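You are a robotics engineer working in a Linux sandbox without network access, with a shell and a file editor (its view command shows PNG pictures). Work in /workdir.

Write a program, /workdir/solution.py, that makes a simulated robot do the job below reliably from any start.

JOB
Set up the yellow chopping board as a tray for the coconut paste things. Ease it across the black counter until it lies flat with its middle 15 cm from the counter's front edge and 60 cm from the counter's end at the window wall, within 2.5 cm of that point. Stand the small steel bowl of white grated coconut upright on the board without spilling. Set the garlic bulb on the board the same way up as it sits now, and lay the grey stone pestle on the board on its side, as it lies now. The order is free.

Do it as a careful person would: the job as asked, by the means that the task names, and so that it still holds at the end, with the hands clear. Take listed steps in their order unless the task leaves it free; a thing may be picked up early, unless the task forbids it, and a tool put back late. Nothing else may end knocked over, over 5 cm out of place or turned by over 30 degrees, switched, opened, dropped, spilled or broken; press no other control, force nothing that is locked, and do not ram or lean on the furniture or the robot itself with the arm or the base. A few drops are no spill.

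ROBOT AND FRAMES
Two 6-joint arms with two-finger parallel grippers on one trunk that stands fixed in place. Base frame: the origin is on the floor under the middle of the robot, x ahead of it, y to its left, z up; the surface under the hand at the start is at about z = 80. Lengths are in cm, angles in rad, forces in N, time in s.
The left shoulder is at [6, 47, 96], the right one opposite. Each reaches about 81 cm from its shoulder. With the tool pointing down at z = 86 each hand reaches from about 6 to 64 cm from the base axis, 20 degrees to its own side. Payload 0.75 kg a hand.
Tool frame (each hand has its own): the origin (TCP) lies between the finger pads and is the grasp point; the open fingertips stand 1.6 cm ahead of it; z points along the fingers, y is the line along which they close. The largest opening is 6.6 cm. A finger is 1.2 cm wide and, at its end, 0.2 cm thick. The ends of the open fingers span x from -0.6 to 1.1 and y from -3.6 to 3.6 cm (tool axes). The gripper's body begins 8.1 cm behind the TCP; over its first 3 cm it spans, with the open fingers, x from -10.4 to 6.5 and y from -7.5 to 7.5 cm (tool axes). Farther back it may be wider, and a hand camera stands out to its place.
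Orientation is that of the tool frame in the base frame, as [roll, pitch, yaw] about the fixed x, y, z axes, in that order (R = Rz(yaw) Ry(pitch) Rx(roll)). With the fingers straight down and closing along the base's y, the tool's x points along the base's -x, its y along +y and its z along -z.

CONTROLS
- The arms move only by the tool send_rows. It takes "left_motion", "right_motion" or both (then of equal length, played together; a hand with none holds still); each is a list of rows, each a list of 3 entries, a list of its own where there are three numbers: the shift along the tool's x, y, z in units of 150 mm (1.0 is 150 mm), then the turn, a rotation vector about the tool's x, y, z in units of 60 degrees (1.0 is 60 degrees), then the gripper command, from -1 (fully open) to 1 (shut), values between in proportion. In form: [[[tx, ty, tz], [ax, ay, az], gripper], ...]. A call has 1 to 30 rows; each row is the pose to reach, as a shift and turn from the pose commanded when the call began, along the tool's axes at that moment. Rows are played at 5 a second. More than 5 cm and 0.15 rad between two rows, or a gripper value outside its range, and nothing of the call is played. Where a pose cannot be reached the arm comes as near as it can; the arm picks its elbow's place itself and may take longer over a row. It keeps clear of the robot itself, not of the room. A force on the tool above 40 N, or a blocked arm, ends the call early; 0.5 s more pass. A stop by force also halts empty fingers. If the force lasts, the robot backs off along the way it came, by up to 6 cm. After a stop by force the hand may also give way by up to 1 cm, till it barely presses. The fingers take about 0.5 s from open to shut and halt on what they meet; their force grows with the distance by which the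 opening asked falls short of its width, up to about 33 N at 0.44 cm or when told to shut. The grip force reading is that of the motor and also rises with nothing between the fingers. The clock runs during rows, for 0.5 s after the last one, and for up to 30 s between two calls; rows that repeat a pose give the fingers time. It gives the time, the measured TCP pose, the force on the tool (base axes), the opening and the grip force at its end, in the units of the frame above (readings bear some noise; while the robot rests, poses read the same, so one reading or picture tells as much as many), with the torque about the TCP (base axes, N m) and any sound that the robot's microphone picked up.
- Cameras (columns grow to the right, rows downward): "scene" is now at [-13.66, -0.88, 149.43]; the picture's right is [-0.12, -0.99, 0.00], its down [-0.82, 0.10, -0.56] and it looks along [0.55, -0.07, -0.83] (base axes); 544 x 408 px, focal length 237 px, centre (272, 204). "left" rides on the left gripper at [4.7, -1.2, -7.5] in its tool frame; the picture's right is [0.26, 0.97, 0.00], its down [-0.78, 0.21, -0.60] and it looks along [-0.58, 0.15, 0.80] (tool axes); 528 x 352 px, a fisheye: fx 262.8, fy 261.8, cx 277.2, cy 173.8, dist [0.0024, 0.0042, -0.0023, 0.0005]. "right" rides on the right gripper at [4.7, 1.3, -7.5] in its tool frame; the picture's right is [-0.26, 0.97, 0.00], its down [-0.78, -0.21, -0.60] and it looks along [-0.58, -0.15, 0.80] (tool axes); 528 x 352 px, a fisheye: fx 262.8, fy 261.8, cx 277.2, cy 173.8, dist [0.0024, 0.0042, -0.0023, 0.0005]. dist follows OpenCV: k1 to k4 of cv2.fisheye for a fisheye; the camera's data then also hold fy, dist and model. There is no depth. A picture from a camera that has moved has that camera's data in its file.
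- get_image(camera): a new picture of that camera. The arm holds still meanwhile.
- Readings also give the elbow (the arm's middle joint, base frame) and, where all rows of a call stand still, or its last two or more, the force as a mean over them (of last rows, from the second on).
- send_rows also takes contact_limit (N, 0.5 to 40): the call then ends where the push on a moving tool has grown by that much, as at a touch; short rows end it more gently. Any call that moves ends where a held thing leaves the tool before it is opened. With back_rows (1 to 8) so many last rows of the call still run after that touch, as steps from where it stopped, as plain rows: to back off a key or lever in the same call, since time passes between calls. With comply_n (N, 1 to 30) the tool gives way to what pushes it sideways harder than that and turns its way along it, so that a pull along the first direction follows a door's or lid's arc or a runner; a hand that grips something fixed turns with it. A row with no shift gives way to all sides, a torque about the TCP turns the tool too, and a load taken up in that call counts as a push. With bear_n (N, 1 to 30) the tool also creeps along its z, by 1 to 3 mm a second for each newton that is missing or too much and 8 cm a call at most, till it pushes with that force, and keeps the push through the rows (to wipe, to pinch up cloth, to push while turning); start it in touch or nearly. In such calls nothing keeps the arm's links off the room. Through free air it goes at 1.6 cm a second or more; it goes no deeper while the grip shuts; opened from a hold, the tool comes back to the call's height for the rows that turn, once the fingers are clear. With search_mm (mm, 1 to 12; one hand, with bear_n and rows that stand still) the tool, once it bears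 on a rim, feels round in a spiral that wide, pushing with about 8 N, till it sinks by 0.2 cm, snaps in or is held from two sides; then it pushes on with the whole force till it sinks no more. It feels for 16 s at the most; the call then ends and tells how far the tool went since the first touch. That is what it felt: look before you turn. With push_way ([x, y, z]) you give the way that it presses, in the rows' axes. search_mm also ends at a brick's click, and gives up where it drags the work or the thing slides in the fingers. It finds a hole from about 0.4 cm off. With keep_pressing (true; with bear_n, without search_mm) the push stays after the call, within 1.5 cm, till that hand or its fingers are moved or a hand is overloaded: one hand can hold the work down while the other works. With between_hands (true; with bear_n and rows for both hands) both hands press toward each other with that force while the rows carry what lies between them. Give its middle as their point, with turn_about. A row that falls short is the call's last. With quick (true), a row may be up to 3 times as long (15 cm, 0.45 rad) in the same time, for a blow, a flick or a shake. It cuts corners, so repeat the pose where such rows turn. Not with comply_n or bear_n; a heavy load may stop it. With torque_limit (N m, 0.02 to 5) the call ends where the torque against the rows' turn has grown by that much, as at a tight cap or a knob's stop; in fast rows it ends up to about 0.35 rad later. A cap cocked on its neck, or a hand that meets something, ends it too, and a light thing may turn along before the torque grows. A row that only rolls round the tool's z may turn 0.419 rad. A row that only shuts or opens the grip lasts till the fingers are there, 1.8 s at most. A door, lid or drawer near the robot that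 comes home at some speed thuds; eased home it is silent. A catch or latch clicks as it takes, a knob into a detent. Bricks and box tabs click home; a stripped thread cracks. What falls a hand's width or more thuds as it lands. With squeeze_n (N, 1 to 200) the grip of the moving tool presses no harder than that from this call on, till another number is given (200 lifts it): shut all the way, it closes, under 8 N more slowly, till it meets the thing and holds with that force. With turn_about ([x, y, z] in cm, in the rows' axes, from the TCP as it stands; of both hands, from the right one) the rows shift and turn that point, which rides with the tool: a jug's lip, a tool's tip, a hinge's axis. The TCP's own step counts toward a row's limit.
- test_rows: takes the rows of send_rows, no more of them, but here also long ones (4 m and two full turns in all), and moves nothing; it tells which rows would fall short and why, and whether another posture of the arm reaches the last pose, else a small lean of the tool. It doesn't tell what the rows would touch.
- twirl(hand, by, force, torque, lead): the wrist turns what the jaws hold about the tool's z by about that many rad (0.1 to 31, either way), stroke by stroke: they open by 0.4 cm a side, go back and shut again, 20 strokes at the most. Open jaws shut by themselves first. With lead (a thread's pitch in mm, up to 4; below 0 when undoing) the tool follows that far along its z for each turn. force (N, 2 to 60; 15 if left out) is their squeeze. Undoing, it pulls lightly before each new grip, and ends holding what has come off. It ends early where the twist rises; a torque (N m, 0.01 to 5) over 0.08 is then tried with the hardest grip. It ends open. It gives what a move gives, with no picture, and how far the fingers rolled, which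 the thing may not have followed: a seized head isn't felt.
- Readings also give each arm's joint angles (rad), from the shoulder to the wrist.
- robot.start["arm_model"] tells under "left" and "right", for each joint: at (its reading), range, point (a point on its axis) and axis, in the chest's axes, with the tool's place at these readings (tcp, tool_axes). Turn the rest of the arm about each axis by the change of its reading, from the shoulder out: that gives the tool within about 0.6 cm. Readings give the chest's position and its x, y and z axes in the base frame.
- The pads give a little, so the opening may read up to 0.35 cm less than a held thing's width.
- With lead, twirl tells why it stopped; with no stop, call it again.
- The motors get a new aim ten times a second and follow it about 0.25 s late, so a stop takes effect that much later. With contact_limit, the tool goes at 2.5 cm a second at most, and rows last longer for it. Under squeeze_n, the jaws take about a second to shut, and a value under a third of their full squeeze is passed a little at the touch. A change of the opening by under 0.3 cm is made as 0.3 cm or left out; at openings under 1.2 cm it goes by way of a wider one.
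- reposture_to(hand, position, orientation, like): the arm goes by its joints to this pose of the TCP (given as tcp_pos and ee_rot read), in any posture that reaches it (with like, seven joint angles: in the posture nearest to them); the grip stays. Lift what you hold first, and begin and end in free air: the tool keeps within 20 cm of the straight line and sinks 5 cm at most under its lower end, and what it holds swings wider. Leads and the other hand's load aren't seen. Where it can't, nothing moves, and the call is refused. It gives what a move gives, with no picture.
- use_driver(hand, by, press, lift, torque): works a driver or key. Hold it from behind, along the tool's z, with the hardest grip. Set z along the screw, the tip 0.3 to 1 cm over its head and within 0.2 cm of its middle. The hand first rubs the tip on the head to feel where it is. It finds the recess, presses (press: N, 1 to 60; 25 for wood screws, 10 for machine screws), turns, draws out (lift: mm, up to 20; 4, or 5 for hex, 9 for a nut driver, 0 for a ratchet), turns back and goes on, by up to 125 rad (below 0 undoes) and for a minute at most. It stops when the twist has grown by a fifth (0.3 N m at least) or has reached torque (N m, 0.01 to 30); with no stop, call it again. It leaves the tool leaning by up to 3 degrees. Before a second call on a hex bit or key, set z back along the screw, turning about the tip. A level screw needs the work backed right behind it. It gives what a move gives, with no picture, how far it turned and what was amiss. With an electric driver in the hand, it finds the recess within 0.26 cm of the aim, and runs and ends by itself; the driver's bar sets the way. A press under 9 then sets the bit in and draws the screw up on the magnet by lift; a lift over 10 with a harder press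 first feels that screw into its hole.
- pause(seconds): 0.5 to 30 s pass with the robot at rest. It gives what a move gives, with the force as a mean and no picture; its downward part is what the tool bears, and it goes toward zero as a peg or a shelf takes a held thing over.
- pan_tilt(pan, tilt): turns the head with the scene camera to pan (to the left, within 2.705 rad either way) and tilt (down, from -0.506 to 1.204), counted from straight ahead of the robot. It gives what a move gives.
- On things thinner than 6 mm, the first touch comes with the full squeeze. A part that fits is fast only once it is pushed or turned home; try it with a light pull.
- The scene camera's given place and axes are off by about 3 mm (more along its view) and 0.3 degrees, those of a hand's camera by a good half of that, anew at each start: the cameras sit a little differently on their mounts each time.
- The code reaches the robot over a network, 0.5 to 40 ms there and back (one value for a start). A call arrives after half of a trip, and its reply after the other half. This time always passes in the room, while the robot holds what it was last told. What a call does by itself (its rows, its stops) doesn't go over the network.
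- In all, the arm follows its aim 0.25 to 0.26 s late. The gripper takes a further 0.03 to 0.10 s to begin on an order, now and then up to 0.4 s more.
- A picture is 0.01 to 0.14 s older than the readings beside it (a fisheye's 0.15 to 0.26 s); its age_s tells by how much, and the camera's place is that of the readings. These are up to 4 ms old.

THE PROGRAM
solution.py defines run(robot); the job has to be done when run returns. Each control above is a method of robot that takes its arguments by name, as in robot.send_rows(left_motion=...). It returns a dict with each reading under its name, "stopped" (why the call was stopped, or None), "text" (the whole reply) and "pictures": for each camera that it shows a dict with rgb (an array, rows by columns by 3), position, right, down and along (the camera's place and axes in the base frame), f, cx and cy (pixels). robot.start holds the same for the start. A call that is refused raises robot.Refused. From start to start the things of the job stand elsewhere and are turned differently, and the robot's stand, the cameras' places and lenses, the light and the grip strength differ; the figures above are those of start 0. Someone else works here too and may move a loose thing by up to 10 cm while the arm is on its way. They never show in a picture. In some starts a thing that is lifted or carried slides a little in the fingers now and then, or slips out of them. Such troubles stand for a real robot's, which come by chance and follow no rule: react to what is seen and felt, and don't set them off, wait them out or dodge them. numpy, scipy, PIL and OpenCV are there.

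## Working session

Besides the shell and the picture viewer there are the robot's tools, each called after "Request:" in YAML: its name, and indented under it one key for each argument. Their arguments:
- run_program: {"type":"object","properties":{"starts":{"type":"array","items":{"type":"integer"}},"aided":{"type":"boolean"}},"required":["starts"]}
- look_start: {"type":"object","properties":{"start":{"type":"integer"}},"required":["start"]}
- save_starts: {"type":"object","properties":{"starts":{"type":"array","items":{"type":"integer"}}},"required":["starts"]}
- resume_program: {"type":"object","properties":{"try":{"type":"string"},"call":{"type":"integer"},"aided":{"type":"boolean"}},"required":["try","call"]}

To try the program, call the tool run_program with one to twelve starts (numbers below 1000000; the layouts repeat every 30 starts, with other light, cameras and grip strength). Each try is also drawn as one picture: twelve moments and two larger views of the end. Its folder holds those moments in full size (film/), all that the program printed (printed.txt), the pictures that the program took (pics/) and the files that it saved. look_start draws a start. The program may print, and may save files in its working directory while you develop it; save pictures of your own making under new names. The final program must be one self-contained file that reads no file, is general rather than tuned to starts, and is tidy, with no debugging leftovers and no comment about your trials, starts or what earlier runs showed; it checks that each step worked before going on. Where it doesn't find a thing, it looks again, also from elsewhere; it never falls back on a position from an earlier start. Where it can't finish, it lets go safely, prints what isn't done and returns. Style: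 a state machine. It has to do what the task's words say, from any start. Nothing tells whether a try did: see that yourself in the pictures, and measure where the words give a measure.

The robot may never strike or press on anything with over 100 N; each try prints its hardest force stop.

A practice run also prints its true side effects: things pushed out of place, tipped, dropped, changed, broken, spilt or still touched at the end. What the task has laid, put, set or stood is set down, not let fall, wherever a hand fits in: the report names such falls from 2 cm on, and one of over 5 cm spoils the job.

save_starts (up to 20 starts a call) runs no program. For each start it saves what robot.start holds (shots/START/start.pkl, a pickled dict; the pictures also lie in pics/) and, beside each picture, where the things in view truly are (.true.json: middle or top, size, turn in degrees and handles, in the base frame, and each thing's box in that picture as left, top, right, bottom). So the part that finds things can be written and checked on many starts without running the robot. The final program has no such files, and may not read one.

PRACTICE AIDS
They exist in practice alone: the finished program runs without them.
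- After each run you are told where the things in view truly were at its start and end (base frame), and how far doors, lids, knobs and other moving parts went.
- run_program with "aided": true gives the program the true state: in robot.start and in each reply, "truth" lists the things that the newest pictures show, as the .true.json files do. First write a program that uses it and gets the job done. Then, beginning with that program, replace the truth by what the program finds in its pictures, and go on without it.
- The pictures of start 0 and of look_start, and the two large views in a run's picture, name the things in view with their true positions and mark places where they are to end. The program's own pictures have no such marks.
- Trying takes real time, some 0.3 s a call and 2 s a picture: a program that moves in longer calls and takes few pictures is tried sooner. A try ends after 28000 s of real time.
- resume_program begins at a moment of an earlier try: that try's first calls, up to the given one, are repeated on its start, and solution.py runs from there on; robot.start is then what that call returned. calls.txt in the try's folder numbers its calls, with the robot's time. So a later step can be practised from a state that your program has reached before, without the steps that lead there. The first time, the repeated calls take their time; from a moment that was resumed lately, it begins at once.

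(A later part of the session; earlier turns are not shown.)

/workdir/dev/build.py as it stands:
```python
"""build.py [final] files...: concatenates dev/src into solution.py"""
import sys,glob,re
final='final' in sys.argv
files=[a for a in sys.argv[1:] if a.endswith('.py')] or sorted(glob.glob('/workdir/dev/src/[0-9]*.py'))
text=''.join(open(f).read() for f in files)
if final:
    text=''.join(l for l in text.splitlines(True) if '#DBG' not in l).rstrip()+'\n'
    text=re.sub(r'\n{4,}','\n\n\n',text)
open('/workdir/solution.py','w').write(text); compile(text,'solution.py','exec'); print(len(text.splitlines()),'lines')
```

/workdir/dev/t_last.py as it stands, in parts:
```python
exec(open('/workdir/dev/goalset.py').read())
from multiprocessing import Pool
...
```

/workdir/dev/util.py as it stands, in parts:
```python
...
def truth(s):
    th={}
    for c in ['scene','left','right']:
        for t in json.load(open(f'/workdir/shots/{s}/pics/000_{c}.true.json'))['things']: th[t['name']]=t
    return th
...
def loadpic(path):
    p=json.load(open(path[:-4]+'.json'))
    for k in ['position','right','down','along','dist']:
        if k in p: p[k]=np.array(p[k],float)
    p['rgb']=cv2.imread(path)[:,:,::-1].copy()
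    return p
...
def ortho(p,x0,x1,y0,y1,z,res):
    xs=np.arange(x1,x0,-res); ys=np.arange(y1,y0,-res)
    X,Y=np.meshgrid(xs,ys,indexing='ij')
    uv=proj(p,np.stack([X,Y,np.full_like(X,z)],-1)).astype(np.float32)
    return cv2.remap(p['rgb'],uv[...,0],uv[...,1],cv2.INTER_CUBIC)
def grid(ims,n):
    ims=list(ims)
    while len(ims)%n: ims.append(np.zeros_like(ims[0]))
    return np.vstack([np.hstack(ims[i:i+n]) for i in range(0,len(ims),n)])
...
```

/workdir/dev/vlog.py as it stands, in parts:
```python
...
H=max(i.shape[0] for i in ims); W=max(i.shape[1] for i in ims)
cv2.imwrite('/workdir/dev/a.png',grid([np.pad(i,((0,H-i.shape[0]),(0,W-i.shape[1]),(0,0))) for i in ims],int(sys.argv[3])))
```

Request:
run_program:
  starts: [270,272,274,275,277,279,280,283,284,287]

```text
start 270: the program ran to its end; ended at 173 s after 109 calls; force stops 0; side effects: none; picture: runs/033_start270/film.png
truly, at the start (base frame, cm): yellow chopping board middle [35.7, 1.6, 80.4], turned 0.0 degrees; counter front strip top [38.0, 40.0, 80.0], turned -90.0 degrees; coconut bowl middle [46.5, -27.9, 82.1], turned 18.0 degrees; garlic bulb middle [52.7, 5.8, 82.1], turned -44.0 degrees; pestle middle [28.6, 29.4, 81.9], turned -87.0 degrees; serving spoon middle [52.6, 30.0, 81.1], turned 86.0 degrees; right burner knob middle [65.7, 20.6, 86.8], turned to 0.0 degrees (shut 0.0, open 180.0); trivet middle [33.6, -49.0, 80.9], turned -90.0 degrees; green plastic basin middle [69.1, -7.5, 85.6], turned -90.0 degrees
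truly, at the end (base frame, cm): yellow chopping board middle [39.5, -4.9, 80.4], turned -2.0 degrees; counter front strip top [38.0, 40.0, 80.0], turned -90.0 degrees; coconut bowl middle [37.0, -12.3, 83.0], turned 41.0 degrees; garlic bulb middle [45.8, -5.1, 83.0], turned -39.0 degrees; pestle middle [37.8, 4.7, 82.8], turned -7.0 degrees; trivet middle [33.6, -49.0, 80.9], turned -90.0 degrees; blender plug middle [55.0, -63.8, 96.0], turned 180.0 degrees; serving spoon middle [52.6, 30.0, 81.1], turned 86.0 degrees; blender speed dial middle [65.7, -46.0, 88.5], turned to 0.0 degrees (shut 0.0, open 120.0); left burner knob middle [65.7, 55.0, 86.8], turned to 0.0 degrees (shut 0.0, open 180.0); blender cord middle [64.6, -58.7, 82.4]; grocery cupboard drawer middle [54.3, -40.0, 67.8], slid to 0.0 (shut 0.0, open 59.5); small steel bowl middle [72.1, 43.4, 93.3], turned -90.0 degrees; wooden spatula middle [72.4, 53.9, 99.5], turned 39.0 degrees; blender jug middle [75.0, -48.5, 105.3], turned -90.0 degrees
truly, parts that move: right burner knob turns from 0 (shut) to 180 (open) degrees: 0 at the start, 0 to 0 on the way, 0 at the end; grocery cupboard drawer slides from 0 (shut) to 595 (open) mm: 0 at the start, 0 to 0 on the way, 0 at the end; blender speed dial turns from 0 (shut) to 120 (open) degrees: 0 at the start, 0 to 0 on the way, 0 at the end; left burner knob turns from 0 (shut) to 180 (open) degrees: 0 at the start, 0 to 0 on the way, 0 at the end
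carry: something has been moved
The tray is set.

start 272: the program ran to its end; ended at 143 s after 90 calls; force stops 0; side effects: none; picture: runs/033_start272/film.png
truly, at the start (base frame, cm): yellow chopping board middle [37.8, -6.2, 80.4], turned 0.0 degrees; counter front strip top [43.0, 35.0, 80.0], turned -90.0 degrees; coconut bowl middle [49.4, -34.1, 82.1], turned -7.0 degrees; garlic bulb middle [54.4, -10.4, 82.1], turned 159.0 degrees; pestle middle [45.2, 22.1, 81.9], turned -177.0 degrees; serving spoon middle [58.6, 25.0, 81.1], turned 86.0 degrees; right burner knob middle [70.7, 15.6, 86.8], turned to 0.0 degrees (shut 0.0, open 180.0); trivet middle [39.6, -54.0, 80.9], turned -90.0 degrees
truly, at the end (base frame, cm): yellow chopping board middle [45.3, -9.8, 80.4], turned 14.0 degrees; counter front strip top [43.0, 35.0, 80.0], turned -90.0 degrees; coconut bowl middle [44.6, -17.9, 83.0], turned 20.0 degrees; garlic bulb middle [51.1, -6.7, 83.0], turned 168.0 degrees; pestle middle [42.2, -0.8, 82.8], turned -178.0 degrees; trivet middle [39.6, -54.0, 80.9], turned -90.0 degrees; serving spoon middle [58.6, 25.0, 81.1], turned 86.0 degrees; blender speed dial middle [70.7, -51.0, 88.5], turned to 0.0 degrees (shut 0.0, open 120.0); left burner knob middle [70.7, 50.0, 86.8], turned to 0.0 degrees (shut 0.0, open 180.0); grocery cupboard drawer middle [59.3, -45.0, 67.8], slid to 0.0 (shut 0.0, open 59.5)
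truly, parts that move: right burner knob turns from 0 (shut) to 180 (open) degrees: 0 at the start, 0 to 0 on the way, 0 at the end; blender speed dial turns from 0 (shut) to 120 (open) degrees: 0 at the start, 0 to 0 on the way, 0 at the end; grocery cupboard drawer slides from 0 (shut) to 595 (open) mm: 0 at the start, 0 to 0 on the way, 0 at the end; left burner knob turns from 0 (shut) to 180 (open) degrees: 0 at the start, 0 to 0 on the way, 0 at the end
The tray is set.

start 274: the program ran to its end; ended at 152 s after 93 calls; force stops 0; side effects: none; picture: runs/033_start274/film.png
truly, at the start (base frame, cm): yellow chopping board middle [38.6, 10.2, 80.4], turned 0.0 degrees; counter front strip top [43.0, 40.0, 80.0], turned -90.0 degrees; coconut bowl middle [58.5, -29.8, 82.1], turned 115.0 degrees; garlic bulb middle [57.6, 6.7, 82.1], turned -152.0 degrees; pestle middle [44.8, 34.2, 81.9], turned -124.0 degrees
truly, at the end (base frame, cm): yellow chopping board middle [44.7, -5.4, 80.4], turned -1.0 degrees; counter front strip top [43.0, 40.0, 80.0], turned -90.0 degrees; coconut bowl middle [43.7, -12.7, 83.0], turned 152.0 degrees; garlic bulb middle [51.2, -5.5, 83.0], turned -139.0 degrees; pestle middle [46.2, 3.1, 82.8], turned 179.0 degrees; trivet middle [39.9, -49.0, 80.9], turned -90.0 degrees; blender plug middle [60.0, -63.8, 96.0], turned 180.0 degrees; serving spoon middle [58.9, 30.0, 81.1], turned 86.0 degrees; blender speed dial middle [70.7, -46.0, 88.5], turned to 0.0 degrees (shut 0.0, open 120.0); left burner knob middle [70.7, 55.0, 86.8], turned to 0.0 degrees (shut 0.0, open 180.0); blender cord middle [69.6, -58.7, 82.4]; grocery cupboard drawer middle [59.3, -40.0, 67.8], slid to 0.0 (shut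 0.0, open 59.5)
truly, parts that move: blender speed dial turns from 0 (shut) to 120 (open) degrees: 0 at the start, 0 to 0 on the way, 0 at the end; grocery cupboard drawer slides from 0 (shut) to 595 (open) mm: 0 at the start, 0 to 0 on the way, 0 at the end; left burner knob turns from 0 (shut) to 180 (open) degrees: 0 at the start, 0 to 0 on the way, 0 at the end; right burner knob turns from 0 (shut) to 180 (open) degrees: 0 at the start, 0 to 0 on the way, 0 at the end; right vessel cupboard door turns from 0 (shut) to 108 (open) degrees: 0 at the start, 0 to 0 on the way, 0 at the end
The tray is set.

start 275: the program ran to its end; ended at 142 s after 91 calls; force stops 0; side effects: none; picture: runs/033_start275/film.png
truly, at the start (base frame, cm): yellow chopping board middle [33.7, -12.5, 80.4], turned 0.0 degrees; counter front strip top [38.0, 40.0, 80.0], turned -90.0 degrees; coconut bowl middle [55.8, -27.6, 82.1], turned 78.0 degrees; garlic bulb middle [53.1, -11.9, 82.1], turned -180.0 degrees; pestle middle [30.3, 24.3, 81.9], turned 134.0 degrees; trivet middle [35.7, -49.0, 80.9], turned -90.0 degrees; blender speed dial middle [65.7, -46.0, 88.5], turned to 0.0 degrees (shut 0.0, open 120.0); right burner knob middle [65.7, 20.6, 86.8], turned to 0.0 degrees (shut 0.0, open 180.0); blender plug middle [55.0, -63.8, 96.0], turned 180.0 degrees; blender jug middle [75.0, -48.5, 105.3], turned -90.0 degrees; serving spoon middle [54.7, 30.0, 81.1], turned 86.0 degrees; blender lid middle [75.0, -46.0, 116.2], turned -90.0 degrees; grocery cupboard drawer middle [54.3, -40.0, 67.8], slid to 0.0 (shut 0.0, open 59.5); green plastic basin middle [71.2, -7.5, 85.6], turned -90.0 degrees; blender middle [75.0, -46.0, 87.5], turned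 -90.0 degrees; potato middle [73.4, -4.5, 82.5], turned -70.0 degrees
truly, at the end (base frame, cm): yellow chopping board middle [40.1, -5.3, 80.4], turned 0.0 degrees; counter front strip top [38.0, 40.0, 80.0], turned -90.0 degrees; coconut bowl middle [38.5, -13.4, 83.0], turned 108.0 degrees; garlic bulb middle [46.9, -4.9, 83.0], turned -172.0 degrees; pestle middle [41.0, 3.3, 82.8], turned -179.0 degrees; trivet middle [35.7, -49.0, 80.9], turned -90.0 degrees; blender plug middle [55.0, -63.8, 96.0], turned 180.0 degrees; serving spoon middle [54.7, 30.0, 81.1], turned 86.0 degrees; blender speed dial middle [65.7, -46.0, 88.5], turned to 0.0 degrees (shut 0.0, open 120.0); left burner knob middle [65.7, 55.0, 86.8], turned to 0.0 degrees (shut 0.0, open 180.0); blender cord middle [64.6, -58.7, 82.4]; grocery cupboard drawer middle [54.3, -40.0, 67.8], slid to 0.0 (shut 0.0, open 59.5); small steel bowl middle [72.1, 43.4, 93.3], turned -90.0 degrees; wooden spatula middle [72.4, 53.9, 99.5], turned 39.0 degrees; blender jug middle [75.0, -48.5, 105.3], turned -90.0 degrees
truly, parts that move: blender speed dial turns from 0 (shut) to 120 (open) degrees: 0 at the start, 0 to 0 on the way, 0 at the end; right burner knob turns from 0 (shut) to 180 (open) degrees: 0 at the start, 0 to 0 on the way, 0 at the end; grocery cupboard drawer slides from 0 (shut) to 595 (open) mm: 0 at the start, 0 to 0 on the way, 0 at the end; left burner knob turns from 0 (shut) to 180 (open) degrees: 0 at the start, 0 to 0 on the way, 0 at the end
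The tray is set.

start 277: the program ran to its end; ended at 174 s after 107 calls; force stops 0; side effects: none; picture: runs/033_start277/film.png
truly, at the start (base frame, cm): yellow chopping board middle [33.8, 3.3, 80.4], turned 0.0 degrees; counter front strip top [38.0, 40.0, 80.0], turned -90.0 degrees; coconut bowl middle [43.6, -31.0, 82.1], turned -103.0 degrees; garlic bulb middle [55.4, 10.4, 82.1], turned 115.0 degrees; pestle middle [35.5, 38.3, 81.9], turned -116.0 degrees; green plastic basin middle [70.7, -7.5, 85.6], turned -90.0 degrees; serving spoon middle [54.2, 30.0, 81.1], turned 86.0 degrees; right burner knob middle [65.7, 20.6, 86.8], turned to 0.0 degrees (shut 0.0, open 180.0); potato middle [72.9, -4.5, 82.5], turned -70.0 degrees; trivet middle [35.2, -49.0, 80.9], turned -90.0 degrees
truly, at the end (base frame, cm): yellow chopping board middle [39.5, -4.5, 80.4], turned 0.0 degrees; counter front strip top [38.0, 40.0, 80.0], turned -90.0 degrees; coconut bowl middle [36.8, -11.4, 83.0], turned -63.0 degrees; garlic bulb middle [45.8, -2.9, 83.0], turned 156.0 degrees; pestle middle [39.8, 3.7, 82.8], turned 180.0 degrees; trivet middle [35.2, -49.0, 80.9], turned -90.0 degrees; blender plug middle [55.0, -63.8, 96.0], turned -180.0 degrees; serving spoon middle [54.2, 30.0, 81.1], turned 86.0 degrees; blender speed dial middle [65.7, -46.0, 88.5], turned to 0.0 degrees (shut 0.0, open 120.0); left burner knob middle [65.7, 55.0, 86.8], turned to 0.0 degrees (shut 0.0, open 180.0); blender cord middle [64.6, -58.7, 82.4]; grocery cupboard drawer middle [54.3, -40.0, 67.8], slid to 0.0 (shut 0.0, open 59.5); small steel bowl middle [72.1, 43.4, 93.3], turned -90.0 degrees; wooden spatula middle [72.4, 53.9, 99.5], turned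 39.0 degrees; blender jug middle [75.0, -48.5, 105.3], turned -90.0 degrees
truly, parts that move: right burner knob turns from 0 (shut) to 180 (open) degrees: 0 at the start, 0 to 0 on the way, 0 at the end; left burner knob turns from 0 (shut) to 180 (open) degrees: 0 at the start, 0 to 0 on the way, 0 at the end; blender speed dial turns from 0 (shut) to 120 (open) degrees: 0 at the start, 0 to 0 on the way, 0 at the end; grocery cupboard drawer slides from 0 (shut) to 595 (open) mm: 0 at the start, 0 to 0 on the way, 0 at the end; right vessel cupboard door turns from 0 (shut) to 108 (open) degrees: 0 at the start, 0 to 0 on the way, 0 at the end
carry: stopped in row 22 (left hand): the held thing left the tool; the commanded pose is now the measured one
The tray is set.

start 279: the program ran to its end; ended at 146 s after 94 calls; force stops 0; side effects: none; picture: runs/033_start279/film.png
truly, at the start (base frame, cm): yellow chopping board middle [33.0, -9.4, 80.4], turned 0.0 degrees; counter front strip top [38.0, 35.0, 80.0], turned -90.0 degrees; coconut bowl middle [38.5, -36.6, 82.1], turned 113.0 degrees; garlic bulb middle [47.8, 4.1, 82.1], turned 81.0 degrees; pestle middle [42.0, 22.7, 81.9], turned 152.0 degrees; trivet middle [35.8, -54.0, 80.9], turned -90.0 degrees; right burner knob middle [65.7, 15.6, 86.8], turned to 0.0 degrees (shut 0.0, open 180.0); serving spoon middle [54.8, 25.0, 81.1], turned 86.0 degrees
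truly, at the end (base frame, cm): yellow chopping board middle [39.8, -10.3, 80.4], turned 2.0 degrees; counter front strip top [38.0, 35.0, 80.0], turned -90.0 degrees; coconut bowl middle [37.6, -18.1, 83.0], turned 143.0 degrees; garlic bulb middle [45.8, -9.4, 83.0], turned 70.0 degrees; pestle middle [39.9, -1.8, 82.8], turned 172.0 degrees; trivet middle [35.8, -54.0, 80.9], turned -90.0 degrees; blender plug middle [55.0, -68.8, 96.0], turned 180.0 degrees; serving spoon middle [54.8, 25.0, 81.1], turned 86.0 degrees; blender speed dial middle [65.7, -51.0, 88.5], turned to 0.0 degrees (shut 0.0, open 120.0); left burner knob middle [65.7, 50.0, 86.8], turned to 0.0 degrees (shut 0.0, open 180.0); grocery cupboard drawer middle [54.3, -45.0, 67.8], slid to 0.0 (shut 0.0, open 59.5); wooden spatula middle [72.4, 48.9, 99.5], turned 39.0 degrees; blender cord middle [64.6, -63.7, 82.4]; small steel bowl middle [72.1, 38.4, 93.3], turned -90.0 degrees; blender jug middle [75.0, -53.5, 105.3], turned -90.0 degrees
truly, parts that move: right burner knob turns from 0 (shut) to 180 (open) degrees: 0 at the start, 0 to 0 on the way, 0 at the end; blender speed dial turns from 0 (shut) to 120 (open) degrees: 0 at the start, 0 to 0 on the way, 0 at the end; grocery cupboard drawer slides from 0 (shut) to 595 (open) mm: 0 at the start, 0 to 0 on the way, 0 at the end; left burner knob turns from 0 (shut) to 180 (open) degrees: 0 at the start, 0 to 0 on the way, 0 at the end
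The tray is set.

start 280: the program ran to its end; ended at 150 s after 94 calls; force stops 0; side effects: none; picture: runs/033_start280/film.png
truly, at the start (base frame, cm): yellow chopping board middle [39.7, -1.6, 80.4], turned 0.0 degrees; counter front strip top [43.0, 40.0, 80.0], turned -90.0 degrees; coconut bowl middle [35.6, -28.8, 82.1], turned 166.0 degrees; garlic bulb middle [67.7, 10.0, 82.1], turned 61.0 degrees; pestle middle [40.3, 30.2, 81.9], turned -33.0 degrees; trivet middle [41.5, -49.0, 80.9], turned -90.0 degrees
truly, at the end (base frame, cm): yellow chopping board middle [45.0, -4.6, 80.4], turned -1.0 degrees; counter front strip top [43.0, 40.0, 80.0], turned -90.0 degrees; coconut bowl middle [42.0, -12.0, 83.0], turned -174.0 degrees; garlic bulb middle [50.6, -4.2, 83.0], turned 60.0 degrees; pestle middle [45.0, 3.8, 82.8], turned -13.0 degrees; trivet middle [41.5, -49.0, 80.9], turned -90.0 degrees; blender plug middle [60.0, -63.8, 96.0], turned 180.0 degrees; serving spoon middle [60.5, 30.0, 81.1], turned 86.0 degrees; blender speed dial middle [70.7, -46.0, 88.5], turned to 0.0 degrees (shut 0.0, open 120.0); left burner knob middle [70.7, 55.0, 86.8], turned to 0.0 degrees (shut 0.0, open 180.0); blender cord middle [69.6, -58.7, 82.4]; grocery cupboard drawer middle [59.3, -40.0, 67.8], slid to 0.0 (shut 0.0, open 59.5)
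truly, parts that move: grocery cupboard drawer slides from 0 (shut) to 595 (open) mm: 0 at the start, 0 to 0 on the way, 0 at the end; blender speed dial turns from 0 (shut) to 120 (open) degrees: 0 at the start, 0 to 0 on the way, 0 at the end; left burner knob turns from 0 (shut) to 180 (open) degrees: 0 at the start, 0 to 0 on the way, 0 at the end; right burner knob turns from 0 (shut) to 180 (open) degrees: 0 at the start, 0 to 0 on the way, 0 at the end
The tray is set.

start 283: the program ran to its end; ended at 155 s after 93 calls; force stops 0; side effects: none; picture: runs/033_start283/film.png
truly, at the start (base frame, cm): yellow chopping board middle [39.3, 1.4, 80.4], turned 0.0 degrees; counter front strip top [38.0, 35.0, 80.0], turned -90.0 degrees; coconut bowl middle [55.9, -39.4, 82.1], turned 53.0 degrees; garlic bulb middle [58.9, 4.8, 82.1], turned -140.0 degrees; pestle middle [32.1, 27.4, 81.9], turned 118.0 degrees; trivet middle [38.0, -54.0, 80.9], turned -90.0 degrees; green plastic basin middle [73.5, -12.5, 85.6], turned -90.0 degrees; right burner knob middle [65.7, 15.6, 86.8], turned to 0.0 degrees (shut 0.0, open 180.0); blender speed dial middle [65.7, -51.0, 88.5], turned to 0.0 degrees (shut 0.0, open 120.0)
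truly, at the end (base frame, cm): yellow chopping board middle [39.4, -10.4, 80.4], turned 1.0 degrees; counter front strip top [38.0, 35.0, 80.0], turned -90.0 degrees; coconut bowl middle [37.3, -17.6, 83.0], turned 86.0 degrees; garlic bulb middle [44.0, -7.1, 83.0], turned -157.0 degrees; pestle middle [39.9, -0.1, 82.8], turned -177.0 degrees; trivet middle [38.0, -54.0, 80.9], turned -90.0 degrees; blender speed dial middle [65.7, -51.0, 88.5], turned to 0.0 degrees (shut 0.0, open 120.0); serving spoon middle [57.0, 25.0, 81.1], turned 86.0 degrees; left burner knob middle [65.7, 50.0, 86.8], turned to 0.0 degrees (shut 0.0, open 180.0); grocery cupboard drawer middle [54.3, -45.0, 67.8], slid to 0.0 (shut 0.0, open 59.5); wooden spatula middle [72.4, 48.9, 99.5], turned 39.0 degrees; blender cord middle [64.6, -63.7, 82.4]; small steel bowl middle [72.1, 38.4, 93.3], turned -90.0 degrees; blender jug middle [75.0, -53.5, 105.3], turned -90.0 degrees
truly, parts that move: right burner knob turns from 0 (shut) to 180 (open) degrees: 0 at the start, 0 to 0 on the way, 0 at the end; blender speed dial turns from 0 (shut) to 120 (open) degrees: 0 at the start, 0 to 0 on the way, 0 at the end; grocery cupboard drawer slides from 0 (shut) to 595 (open) mm: 0 at the start, 0 to 0 on the way, 0 at the end; left burner knob turns from 0 (shut) to 180 (open) degrees: 0 at the start, 0 to 0 on the way, 0 at the end; right vessel cupboard door turns from 0 (shut) to 108 (open) degrees: 0 at the start, 0 to 0 on the way, 0 at the end
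The tray is set.

start 284: the program ran to its end; ended at 168 s after 107 calls; force stops 0; side effects: none; picture: runs/033_start284/film.png
truly, at the start (base frame, cm): yellow chopping board middle [37.3, 0.9, 80.4], turned 0.0 degrees; counter front strip top [38.0, 40.0, 80.0], turned -90.0 degrees; coconut bowl middle [54.1, -33.9, 82.1], turned 156.0 degrees; garlic bulb middle [54.1, 1.5, 82.1], turned -159.0 degrees; pestle middle [44.5, 36.3, 81.9], turned -112.0 degrees; right burner knob middle [65.7, 20.6, 86.8], turned to 0.0 degrees (shut 0.0, open 180.0); serving spoon middle [54.2, 30.0, 81.1], turned 86.0 degrees; trivet middle [35.2, -49.0, 80.9], turned -90.0 degrees; green plastic basin middle [70.7, -7.5, 85.6], turned -90.0 degrees; small steel bowl middle [72.1, 43.4, 93.3], turned -90.0 degrees; black cooking pot middle [82.4, 19.3, 100.2], turned -20.0 degrees; potato middle [72.9, -4.5, 82.5], turned -70.0 degrees; steel pot lid middle [82.4, 19.3, 107.4], turned -90.0 degrees; brass burner cap middle [82.6, 21.0, 93.3], turned -90.0 degrees
truly, at the end (base frame, cm): yellow chopping board middle [39.5, -5.1, 80.4], turned 0.0 degrees; counter front strip top [38.0, 40.0, 80.0], turned -90.0 degrees; coconut bowl middle [37.4, -13.3, 83.0], turned -173.0 degrees; garlic bulb middle [45.2, -5.6, 83.0], turned -148.0 degrees; pestle middle [40.1, 3.4, 82.8], turned 177.0 degrees; trivet middle [35.2, -49.0, 80.9], turned -90.0 degrees; blender plug middle [55.0, -63.8, 96.0], turned -180.0 degrees; serving spoon middle [54.2, 30.0, 81.1], turned 86.0 degrees; blender speed dial middle [65.7, -46.0, 88.5], turned to 0.0 degrees (shut 0.0, open 120.0); left burner knob middle [65.7, 55.0, 86.8], turned to 0.0 degrees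 (shut 0.0, open 180.0); blender cord middle [64.6, -58.7, 82.4]; grocery cupboard drawer middle [54.3, -40.0, 67.8], slid to 0.0 (shut 0.0, open 59.5); small steel bowl middle [72.1, 43.4, 93.3], turned -90.0 degrees; wooden spatula middle [72.4, 53.9, 99.5], turned 39.0 degrees; blender jug middle [75.0, -48.5, 105.3], turned -90.0 degrees
truly, parts that move: right burner knob turns from 0 (shut) to 180 (open) degrees: 0 at the start, 0 to 0 on the way, 0 at the end; left burner knob turns from 0 (shut) to 180 (open) degrees: 0 at the start, 0 to 0 on the way, 0 at the end; blender speed dial turns from 0 (shut) to 120 (open) degrees: 0 at the start, 0 to 0 on the way, 0 at the end; grocery cupboard drawer slides from 0 (shut) to 595 (open) mm: 0 at the start, 0 to 0 on the way, 0 at the end
carry: stopped in row 9 (left hand): the held thing left the tool; the commanded pose is now the measured one
The tray is set.

start 287: the program ran to its end; ended at 174 s after 110 calls; force stops 0; side effects: none; picture: runs/033_start287/film.png
truly, at the start (base frame, cm): yellow chopping board middle [33.1, 11.2, 80.4], turned 0.0 degrees; counter front strip top [38.0, 40.0, 80.0], turned -90.0 degrees; coconut bowl middle [49.4, -34.3, 82.1], turned -1.0 degrees; garlic bulb middle [51.0, -7.2, 82.1], turned 163.0 degrees; pestle middle [30.7, 34.9, 81.9], turned 150.0 degrees; serving spoon middle [52.4, 30.0, 81.1], turned 86.0 degrees; right burner knob middle [65.7, 20.6, 86.8], turned to 0.0 degrees (shut 0.0, open 180.0); trivet middle [33.4, -49.0, 80.9], turned -90.0 degrees; green plastic basin middle [68.9, -7.5, 85.6], turned -90.0 degrees
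truly, at the end (base frame, cm): yellow chopping board middle [39.9, -5.7, 80.4], turned 0.0 degrees; counter front strip top [38.0, 40.0, 80.0], turned -90.0 degrees; coconut bowl middle [38.4, -13.8, 83.0], turned 29.0 degrees; garlic bulb middle [46.0, -4.8, 83.0], turned 164.0 degrees; pestle middle [41.5, 3.7, 82.4], turned -177.0 degrees; trivet middle [33.4, -49.0, 80.9], turned -90.0 degrees; blender plug middle [55.0, -63.8, 96.0], turned 180.0 degrees; serving spoon middle [52.4, 30.0, 81.1], turned 86.0 degrees; blender speed dial middle [65.7, -46.0, 88.5], turned to 0.0 degrees (shut 0.0, open 120.0); left burner knob middle [65.7, 55.0, 86.8], turned to 0.0 degrees (shut 0.0, open 180.0); blender cord middle [64.6, -58.7, 82.4]; grocery cupboard drawer middle [54.3, -40.0, 67.8], slid to 0.0 (shut 0.0, open 59.5); small steel bowl middle [72.1, 43.4, 93.3], turned -90.0 degrees; wooden spatula middle [72.4, 53.9, 99.5], turned 39.0 degrees; blender jug middle [75.0, -48.5, 105.3], turned -90.0 degrees
truly, parts that move: right burner knob turns from 0 (shut) to 180 (open) degrees: 0 at the start, 0 to 0 on the way, 0 at the end; blender speed dial turns from 0 (shut) to 120 (open) degrees: 0 at the start, 0 to 0 on the way, 0 at the end; grocery cupboard drawer slides from 0 (shut) to 595 (open) mm: 0 at the start, 0 to 0 on the way, 0 at the end; left burner knob turns from 0 (shut) to 180 (open) degrees: 0 at the start, 0 to 0 on the way, 0 at the end; right vessel cupboard door turns from 0 (shut) to 108 (open) degrees: 0 at the start, 0 to 0 on the way, 0 at the end
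carry: stopped in row 12 (left hand): the held thing left the tool; the commanded pose is now the measured one
The tray is set.
```

```bash
cd /workdir/dev; python - <<'EOF'
import pickle,glob
from util import *
print(truth(0)['pestle'])
seen=set()
for d in sorted(glob.glob('/workdir/runs/0*')):
    try: L=pickle.load(open(d+'/log.pkl','rb'))
    except Exception: continue
    if not L or 'pestle' not in L[-1]['truth']: continue
    t=L[-1]['truth']['pestle']
    if t['tilt']>3: print(d[14:],t['centre'],t['size'],t['tilt'],t['foot_top_z'],t['yaw'])
EOF
python - <<'EOF'
import sys; sys.path.insert(0,'/workdir/dev')
from util import *
import glob
ims=[]
for f in sorted(glob.glob('/workdir/runs/033_start270/pics/*_scene.png'))[1:]:
    p=loadpic(f); im=ortho(p,20,62,-38,42,81,0.26)[:,:,::-1].copy(); cv2.putText(im,f[-13:-10],(3,15),0,.5,(0,0,255)); ims.append(im)
cv2.imwrite('/workdir/dev/a.png',grid(ims,4))
EOF
```

```text
{'name': 'pestle', 'centre': [28.6, 29.4, 81.9], 'size': [15.1, 3.9, 3.9], 'yaw': -87.0, 'tilt': 0, 'foot_top_z': [80.0, 83.9], 'handles': [[28.5, 32.4, 81.6]], 'box': [485, -48, 550, 20]}Traceback (most recent call last):
  File "<stdin>", line 8, in <module>
TypeError: tuple indices must be integers or slices, not str
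```

View /workdir/dev/a.png

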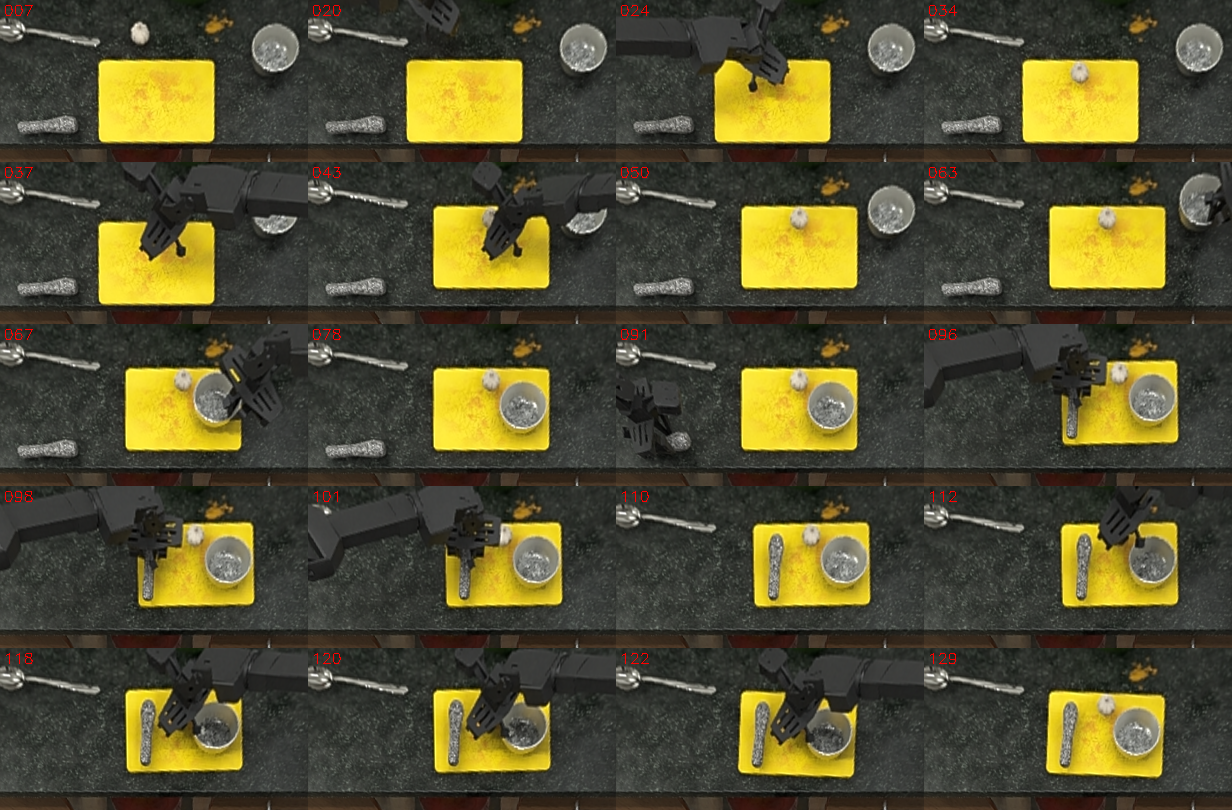

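```bash
cd /workdir; wc -l solution.py; md5sum solution.py; cd dev; cp ../solution.py /tmp/sol_before.py; python build.py final; md5sum ../solution.py; ls /workdir/runs | tail -5
```

```text
1132 solution.py
e2948ec6daa9de3be477c27f1e0d8e80  solution.py
1132 lines
e2948ec6daa9de3be477c27f1e0d8e80  ../solution.py
033_start279
033_start280
033_start283
033_start284
033_start287
```

```bash
cd /workdir; sed -n 1,420p solution.py
```

```text
"""Set up the yellow chopping board as a tray: slide it to its place on the counter, then set the
garlic bulb, the pestle and the bowl of coconut on it.

Lengths are in cm and angles in rad, in the robot's base frame, unless a name says otherwise.
"""
import itertools
from collections import Counter, namedtuple
from contextlib import suppress

import cv2
import numpy as np
from scipy import ndimage
from scipy.spatial.transform import Rotation

COUNTER_Z = 80.0
BOARD_HALF = np.array([10.5, 15.0])
BOARD_THICKNESS = 0.9
BOARD_Z = COUNTER_Z + BOARD_THICKNESS
GOAL_FROM_FRONT = 15.0
GOAL_FROM_END = 60.0

UP = np.array([0.0, 0.0, 1.0])
FINGERS_DOWN = np.diag([-1.0, 1.0, -1.0])
FULL_OPENING = 6.6

Pose = namedtuple("Pose", "p R")


# ---------------------------------------------------------------- geometry

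def rot_y(angle):
    c, s = np.cos(angle), np.sin(angle)
    return np.array([[c, 0.0, s], [0.0, 1.0, 0.0], [-s, 0.0, c]])


def rot_z(angle):
    c, s = np.cos(angle), np.sin(angle)
    return np.array([[c, -s, 0.0], [s, c, 0.0], [0.0, 0.0, 1.0]])


def rotation(vector):
    return Rotation.from_rotvec(vector).as_matrix()


def turn_between(a, b):
    """The rotation vector, in the axes of orientation a, that leads to orientation b."""
    return Rotation.from_matrix(a.T @ b).as_rotvec()


def norm(v):
    return np.linalg.norm(v, axis=-1)


def unit(v):
    return v / np.maximum(norm(v), 1e-9)[..., None]


def heading(v):
    return np.arctan2(v[1], v[0])


def direction(angle):
    return np.array([np.cos(angle), np.sin(angle), 0.0])


def wrap(angle, period=2 * np.pi):
    return (angle + period / 2) % period - period / 2


def at_height(p, z):
    return np.array([p[0], p[1], z])


def shifted(pose, shift):
    return Pose(pose.p + shift, pose.R)


def backed_off(pose, distance):
    return shifted(pose, -distance * pose.R[:, 2])


def between(a, b, share):
    return Pose(a.p + share * (b.p - a.p), a.R @ rotation(share * turn_between(a.R, b.R)))


def leaning(towards, lean, spin=0.0):
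    """A tool orientation with the fingers leaning from straight down towards a heading."""
    return rot_z(towards) @ rot_y(-lean) @ rot_z(spin) @ FINGERS_DOWN


# ---------------------------------------------------------------- arms

class Interrupted(Exception):
    """A move was stopped, or a step's check failed."""


class Arm:
    """One arm. Its moves allow for the dead band that friction gives the soft joints.

    Joint vectors hold: heading, upper arm from the vertical, elbow bend, roll, pitch, spin.
    """

    STIFFNESS = np.array([100.0, 160.0, 160.0, np.inf, np.inf, np.inf])     # N m / rad
    MAX_ROWS = 30

    def __init__(self, robot, side):
        self.robot, self.side = robot, side
        model = robot.start["arm_model"][side]
        points = np.array(model["point"], float)
        self.shoulder = points[1] + robot.start["chest position"]
        self.upper = norm(points[3] - points[1])
        self.fore = norm(points[5] - points[3])
        self.hand = norm(model["tcp"] - points[5])
        self.rest = Pose(self.shoulder + [26.0, 0.0, 6.0], FINGERS_DOWN)
        self.read(robot.start)
        self.commanded = self.pose
        self.bias = np.zeros(6)
        self.opening = FULL_OPENING
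        self.load = 0.0
        self.resting = False

    def read(self, reply):
        self.pose = Pose(np.array(reply[self.side + "_tcp_pos"], float),
                         Rotation.from_euler("xyz", reply[self.side + "_ee_rot"]).as_matrix())
        self.width = reply[self.side + "_gripper_width"]

    def bearing(self, p):
        return heading(p - self.shoulder)

    def stretch(self, pose):
        return norm(pose.p - self.hand * pose.R[:, 2] - self.shoulder)

    def joints(self, pose):
        wrist = pose.p - self.hand * pose.R[:, 2] - self.shoulder
        d, a, b = norm(wrist), self.upper, self.fore
        line = np.arctan2(norm(wrist[:2]), wrist[2])
        upper = line - np.arccos(np.clip((a * a + d * d - b * b) / (2 * a * d), -1, 1))
        fore = line + np.arccos(np.clip((b * b + d * d - a * a) / (2 * b * d), -1, 1))
        m = (rot_z(heading(wrist)) @ rot_y(fore)).T @ pose.R
        roll = wrap(np.arctan2(m[1, 2], m[0, 2]), np.pi)
        m = rot_z(-roll) @ m
        pitch, spin = np.arctan2(m[0, 2], m[2, 2]), np.arctan2(m[1, 0], m[1, 1])
        return np.array([heading(wrist), upper, fore - upper, roll, pitch, spin])

    def links(self, q):
        """The elbow's and the wrist's place and the tool's pose."""
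        plane = rot_z(q[0])
        forearm = plane @ rot_y(q[1] + q[2])
        tool = forearm @ rot_z(q[3]) @ rot_y(q[4]) @ rot_z(q[5])
        elbow = self.shoulder + self.upper * (plane @ rot_y(q[1]))[:, 2]
        wrist = elbow + self.fore * forearm[:, 2]
        return elbow, wrist, Pose(wrist + self.hand * tool[:, 2], tool)

    def dead_band(self, q, press=0.0):
        """Each joint's offset from its command while it moves forward, and while it moves back."""
        elbow, wrist, tool = self.links(q)
        out = norm((wrist - self.shoulder)[:2])
        forward = np.array([-2.5, 0.29 * out - 8.0, -6.0, 0.0, -2.5, 0.0]) / 1000
        back = np.array([2.5, out + 0.5, 13.0, 0.0, 8.0, 0.0]) / 1000
        levers = np.zeros(6)
        levers[1:3] = np.array([tool.p - self.shoulder, tool.p - elbow]) @ direction(q[0]) / 100
        sag = self.bias + (self.load - press) * levers / self.STIFFNESS
        return forward + sag, back + sag

    def move(self, *waypoints, speed=10.0, press=0.0, free=True):
        """Go through the waypoints at about that speed (cm/s), pressing down with that force (N).

        After a move in free air, what is left of the joints' error is taken into the next one.
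        """
        path = self._sample([self.pose, *waypoints], speed)
        q = held = self.joints(self.pose)
        forward, back = self.dead_band(q, press)
        share = np.clip((q - self.joints(self.commanded) - forward) / (back - forward + 1e-9), 0, 1)
        moved, commands = np.zeros(6, bool), []
        for pose in path:
            previous, q = q, self.joints(pose)
            moving = np.abs(q - held) > 0.0015
            new_share = np.where(moving, q < held, share)
            if abs(new_share[1] - share[1]) > 0.5:
                commands.append(self._command(previous, new_share, press))
            share, held, moved = new_share, np.where(moving, q, held), moved | moving
            commands.append(self._command(q, share, press))
        self._play(commands)
        if free:
            error = self.joints(self.pose) - q
            self.bias[:3] += 0.7 * np.where(moved, error, 0.0)[:3]

    def settle(self, pose, tolerance=0.35, speed=3.0):
        for _ in range(2):
            if norm(pose.p - self.pose.p) < tolerance:
                break
            self.move(pose, speed=speed)

    def relax(self):
        """Stop pushing: command the middle of each joint's dead band, where the arm stands."""
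        self._play([self._command(self.joints(self.pose), 0.5, 0.0)] * 2)

    def set_opening(self, opening, squeeze=None, rows=1):
        self.opening = opening
        options = {} if squeeze is None else {"squeeze_n": squeeze}
        self._play([self.commanded] * rows, **options)

    def go_to_rest(self):
        """Clear the head's view. The last step is absolute, so the command is known anew."""
        if self.resting:
            return
        self.move(self.rest, speed=16.0)
        self.read(self.robot.reposture_to(
            hand=self.side, position=self.rest.p.tolist(),
            orientation=Rotation.from_matrix(self.rest.R).as_euler("xyz").tolist()))
        self.commanded, self.bias, self.resting = self.rest, np.zeros(6), True

    @staticmethod
    def _sample(poses, speed):
        """One pose a row along the polyline, easing in and out."""
        rows = [max(norm(b.p - a.p) / (speed / 5), norm(turn_between(a.R, b.R)) / 0.09, 0.01)
                for a, b in zip(poses, poses[1:])]
        ends = np.cumsum([0.0] + rows)
        steps = np.r_[0.4, 0.75, np.ones(max(int(np.ceil(ends[-1] - 2.0)), 0)), 0.6, 0.25]
        path = []
        for s in np.cumsum(steps) / steps.sum() * ends[-1]:
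            i = min(np.searchsorted(ends, s) - 1, len(rows) - 1)
            path.append(between(poses[i], poses[i + 1], (s - ends[i]) / rows[i]))
        return path

    def _command(self, q, share, press):
        forward, back = self.dead_band(q, press)
        return self.links(q - forward - share * (back - forward))[2]

    def _play(self, commands, **options):
        self.resting = False
        rows = []
        for a, b in zip([self.commanded, *commands], commands):
            parts = int(max(norm(b.p - a.p) / 4.8, norm(turn_between(a.R, b.R)) / 0.14)) + 1
            rows += [between(a, b, (i + 1) / parts) for i in range(parts)]
        grip = 1.0 - 2.0 * self.opening / FULL_OPENING
        for first in range(0, len(rows), self.MAX_ROWS):
            origin, batch = self.commanded, rows[first:first + self.MAX_ROWS]
            motion = [[(origin.R.T @ (row.p - origin.p) / 15.0).tolist(),
                       (turn_between(origin.R, row.R) / np.radians(60)).tolist(), grip]
                      for row in batch]
            reply = self.robot.send_rows(**{self.side + "_motion": motion}, **options)
            self.read(reply)
            self.commanded = batch[-1]
            if reply["stopped"]:
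                self.commanded = self.pose
                raise Interrupted(reply["stopped"])


# ---------------------------------------------------------------- shapes

class Thing:
    """A body of revolution, made of spheres, whose middle is at `centre`."""

    name = ""
    spheres = ()         # rings of spheres: (place along the axis, ring radius, sphere radius)
    height = 0.0         # of its middle over what it rests on
    foot = girth = 0.0   # the radii of its base and of its body
    half_length = 0.0    # for a long thing that lies on its side
    weight = 0.0         # N
    slot = ()            # its preferred place, in the board's axes
    opening = 0.0        # of the jaws as they come to it
    widths = ()          # the range that the jaws read as they hold it
    squeeze = 0.0        # N
    clearance = 1.2      # over the board as it is carried
    grain = 0.12         # the size of its surface's pattern, which is blurred away
    doubt = 0.7          # a shift in the fingers is believed from this size on
    sure = 1.35          # the score from which a find needs no second look

    def __init__(self, centre, axis=UP):
        self.centre, self.axis = np.array(centre, float), unit(np.array(axis, float))
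        self.match = self.score = 0.0

    @classmethod
    def resting(cls, place, support, yaw=0.0):
        return cls(at_height(place, support + cls.height))

    @property
    def support(self):
        return self.centre[2] - self.height

    def spine(self):
        """Points along the thing as seen from above."""
        steps = np.linspace(-1, 1, 9) if self.half_length else np.zeros(1)
        return self.centre + np.outer(steps * self.half_length, self.axis)

    def _around(self, count):
        first = unit(np.cross(self.axis, np.eye(3)[np.argmin(np.abs(self.axis))]))
        angles = np.arange(count)[:, None] * 2 * np.pi / count
        return np.cos(angles) * first + np.sin(angles) * np.cross(self.axis, first)

    def balls(self):
        centres, radii = [], []
        for along, ring, radius in self.spheres:
            points = self.centre + along * self.axis + ring * self._around(12 if ring else 1)
            centres.append(points)
            radii += [radius] * len(points)
        return np.vstack(centres), np.array(radii)

    def outline(self, eye):
        """Points of the outline as seen from the eye, and their outward normals."""
        centres, radii = self.balls()
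        rays = unit(centres - eye)
        side = unit(np.cross(rays, self.axis + 1e-6))
        angles = np.arange(20)[:, None, None] * np.pi / 10
        normals = np.cos(angles) * side + np.sin(angles) * np.cross(side, rays)
        slope = (radii / norm(centres - eye))[:, None]
        normals = normals * np.sqrt(1 - slope ** 2) - rays * slope
        points = (centres + radii[:, None] * normals).reshape(-1, 3)
        free = ~covered(points, eye, centres, radii - 0.015)
        return points[free], normals.reshape(-1, 3)[free]

    def filling(self):
        """Points well inside the thing."""
        centres, radii = self.balls()
        return centres[radii > 0.8]


class Garlic(Thing):
    name = "garlic bulb"
    spheres = ((-0.15, 0.88, 1.33), (0.25, 0.0, 1.35), (1.45, 0.0, 0.5), (1.9, 0.0, 0.36),
               (2.3, 0.0, 0.32))
    height, foot, girth = 1.5, 2.0, 2.25
    slot, widths = (6.0, 1.0), (3.3, 5.0)
    weight, opening, squeeze = 0.4, FULL_OPENING, 12.0
    sure = 1.6

    def grips(self, arm):
        """Ways to take the thing, as (cost, tool pose): here across the bulb's widest part."""
        for turn, lean in itertools.product((0, -0.3, 0.3, -0.6, 0.6), np.arange(0.4, 0.9, 0.07)):
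            tool = leaning(arm.bearing(self.centre) + turn, lean)
            yield abs(turn) + lean, Pose(self.centre + 0.6 * UP, tool)


class Pestle(Thing):
    """Its axis points from the thin end to the thick one."""

    name = "pestle"
    spheres = [(s, 0.0, np.interp(s, [-6.25, -2.0, 0.3, 5.2, 6.15], [1.27, 1.22, 1.26, 1.86, 1.35]))
               for s in np.r_[np.linspace(-6.25, 5.2, 14), 6.15]]
    height, foot, girth, half_length = 1.65, 1.6, 1.9, 5.9
    slot, widths = (0.0, 9.0), (2.0, 4.2)
    weight, opening, squeeze = 3.0, 6.0, 200.0
    grain, doubt = 0.2, 1.6

    @classmethod
    def resting(cls, place, support, yaw=0.0):
        return cls(at_height(place, support + cls.height), direction(yaw) + 0.05 * UP)

    def grips(self, arm):
        """Across the pestle, where it balances."""
        for flip, lean in itertools.product((0, np.pi), (0.0, 0.15, 0.3, 0.45)):
            tool = leaning(heading(self.axis) + flip, lean)
            yield abs(lean - 0.15), Pose(self.centre + 1.0 * self.axis + 0.45 * UP, tool)


class Bowl(Thing):
    """Its middle is that of its rim, and the rim is its outline."""

    name = "coconut bowl"
    spheres = ((-1.2, 4.0, 1.5), (-2.0, 0.0, 2.1))
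    height, foot, girth = 4.2, 4.6, 5.55
    slot, widths = (-3.0, -8.0), (0.08, 1.6)
    weight, opening, squeeze = 1.0, 3.6, 14.0
    clearance = 2.1

    def grips(self, arm):
        """By the wall, with one finger inside the rim."""
        for turn, spin in itertools.product((0, -0.4, 0.4, -0.8, 0.8), (-np.pi / 2, np.pi / 2)):
            towards = arm.bearing(self.centre) + turn
            tool = leaning(towards, 0.14, spin)
            place = self.centre - 5.3 * direction(towards) + 0.5 * tool[:, 2]
            yield abs(turn) + 0.3 * (spin > 0), Pose(place, tool)

    def outline(self, eye):
        spokes = self._around(60)
        points = self.centre + self.girth * spokes
        normals = unit(np.cross(np.cross(self.axis, spokes), points - eye))
        return points, normals * np.sign(np.sum(normals * spokes, axis=1))[:, None]

    def filling(self):
        return self.centre + np.vstack([radius * self._around(12) for radius in (1.5, 3.0, 4.5)])


class Board:
    name = "chopping board"
    grain = 0.12

    def __init__(self, centre, axis):
        self.centre, self.axis = at_height(centre, BOARD_Z), unit(at_height(axis, 0.0))
        self.match = 0.0

    @property
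    def yaw(self):
        return wrap(heading(self.axis), np.pi)

    def place(self, xy):
        return self.centre + rot_z(self.yaw) @ at_height(xy, 0.0)

    def depth(self, points):
        """How far inside the board's edge the points lie, seen from above."""
        beyond = np.abs((points - self.centre) @ rot_z(self.yaw))[..., :2] - BOARD_HALF
        return -norm(np.maximum(beyond, 0)) - np.minimum(beyond.max(axis=-1), 0)

    def outline(self, eye):
        points, normals = [], []
        for i, sign in itertools.product((0, 1), (-1, 1)):
            out, along = sign * rot_z(self.yaw)[:, i], rot_z(self.yaw)[:, 1 - i]
            steps = np.arange(1.5 - BOARD_HALF[1 - i], BOARD_HALF[1 - i] - 1.4)
            edge = self.centre + BOARD_HALF[i] * out + np.outer(steps, along)
            if (eye - edge[0]) @ out > 0:
                edge[:, 2] = COUNTER_Z
            across = unit(np.cross(along, edge - eye))
            points.append(edge)
            normals.append(across * np.sign(across @ out)[:, None])
        return np.vstack(points), np.vstack(normals)

    def filling(self):
        return np.array([self.place(BOARD_HALF * [i, j])
                         for i, j in itertools.product(np.linspace(-0.85, 0.85, 7), repeat=2)])
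```

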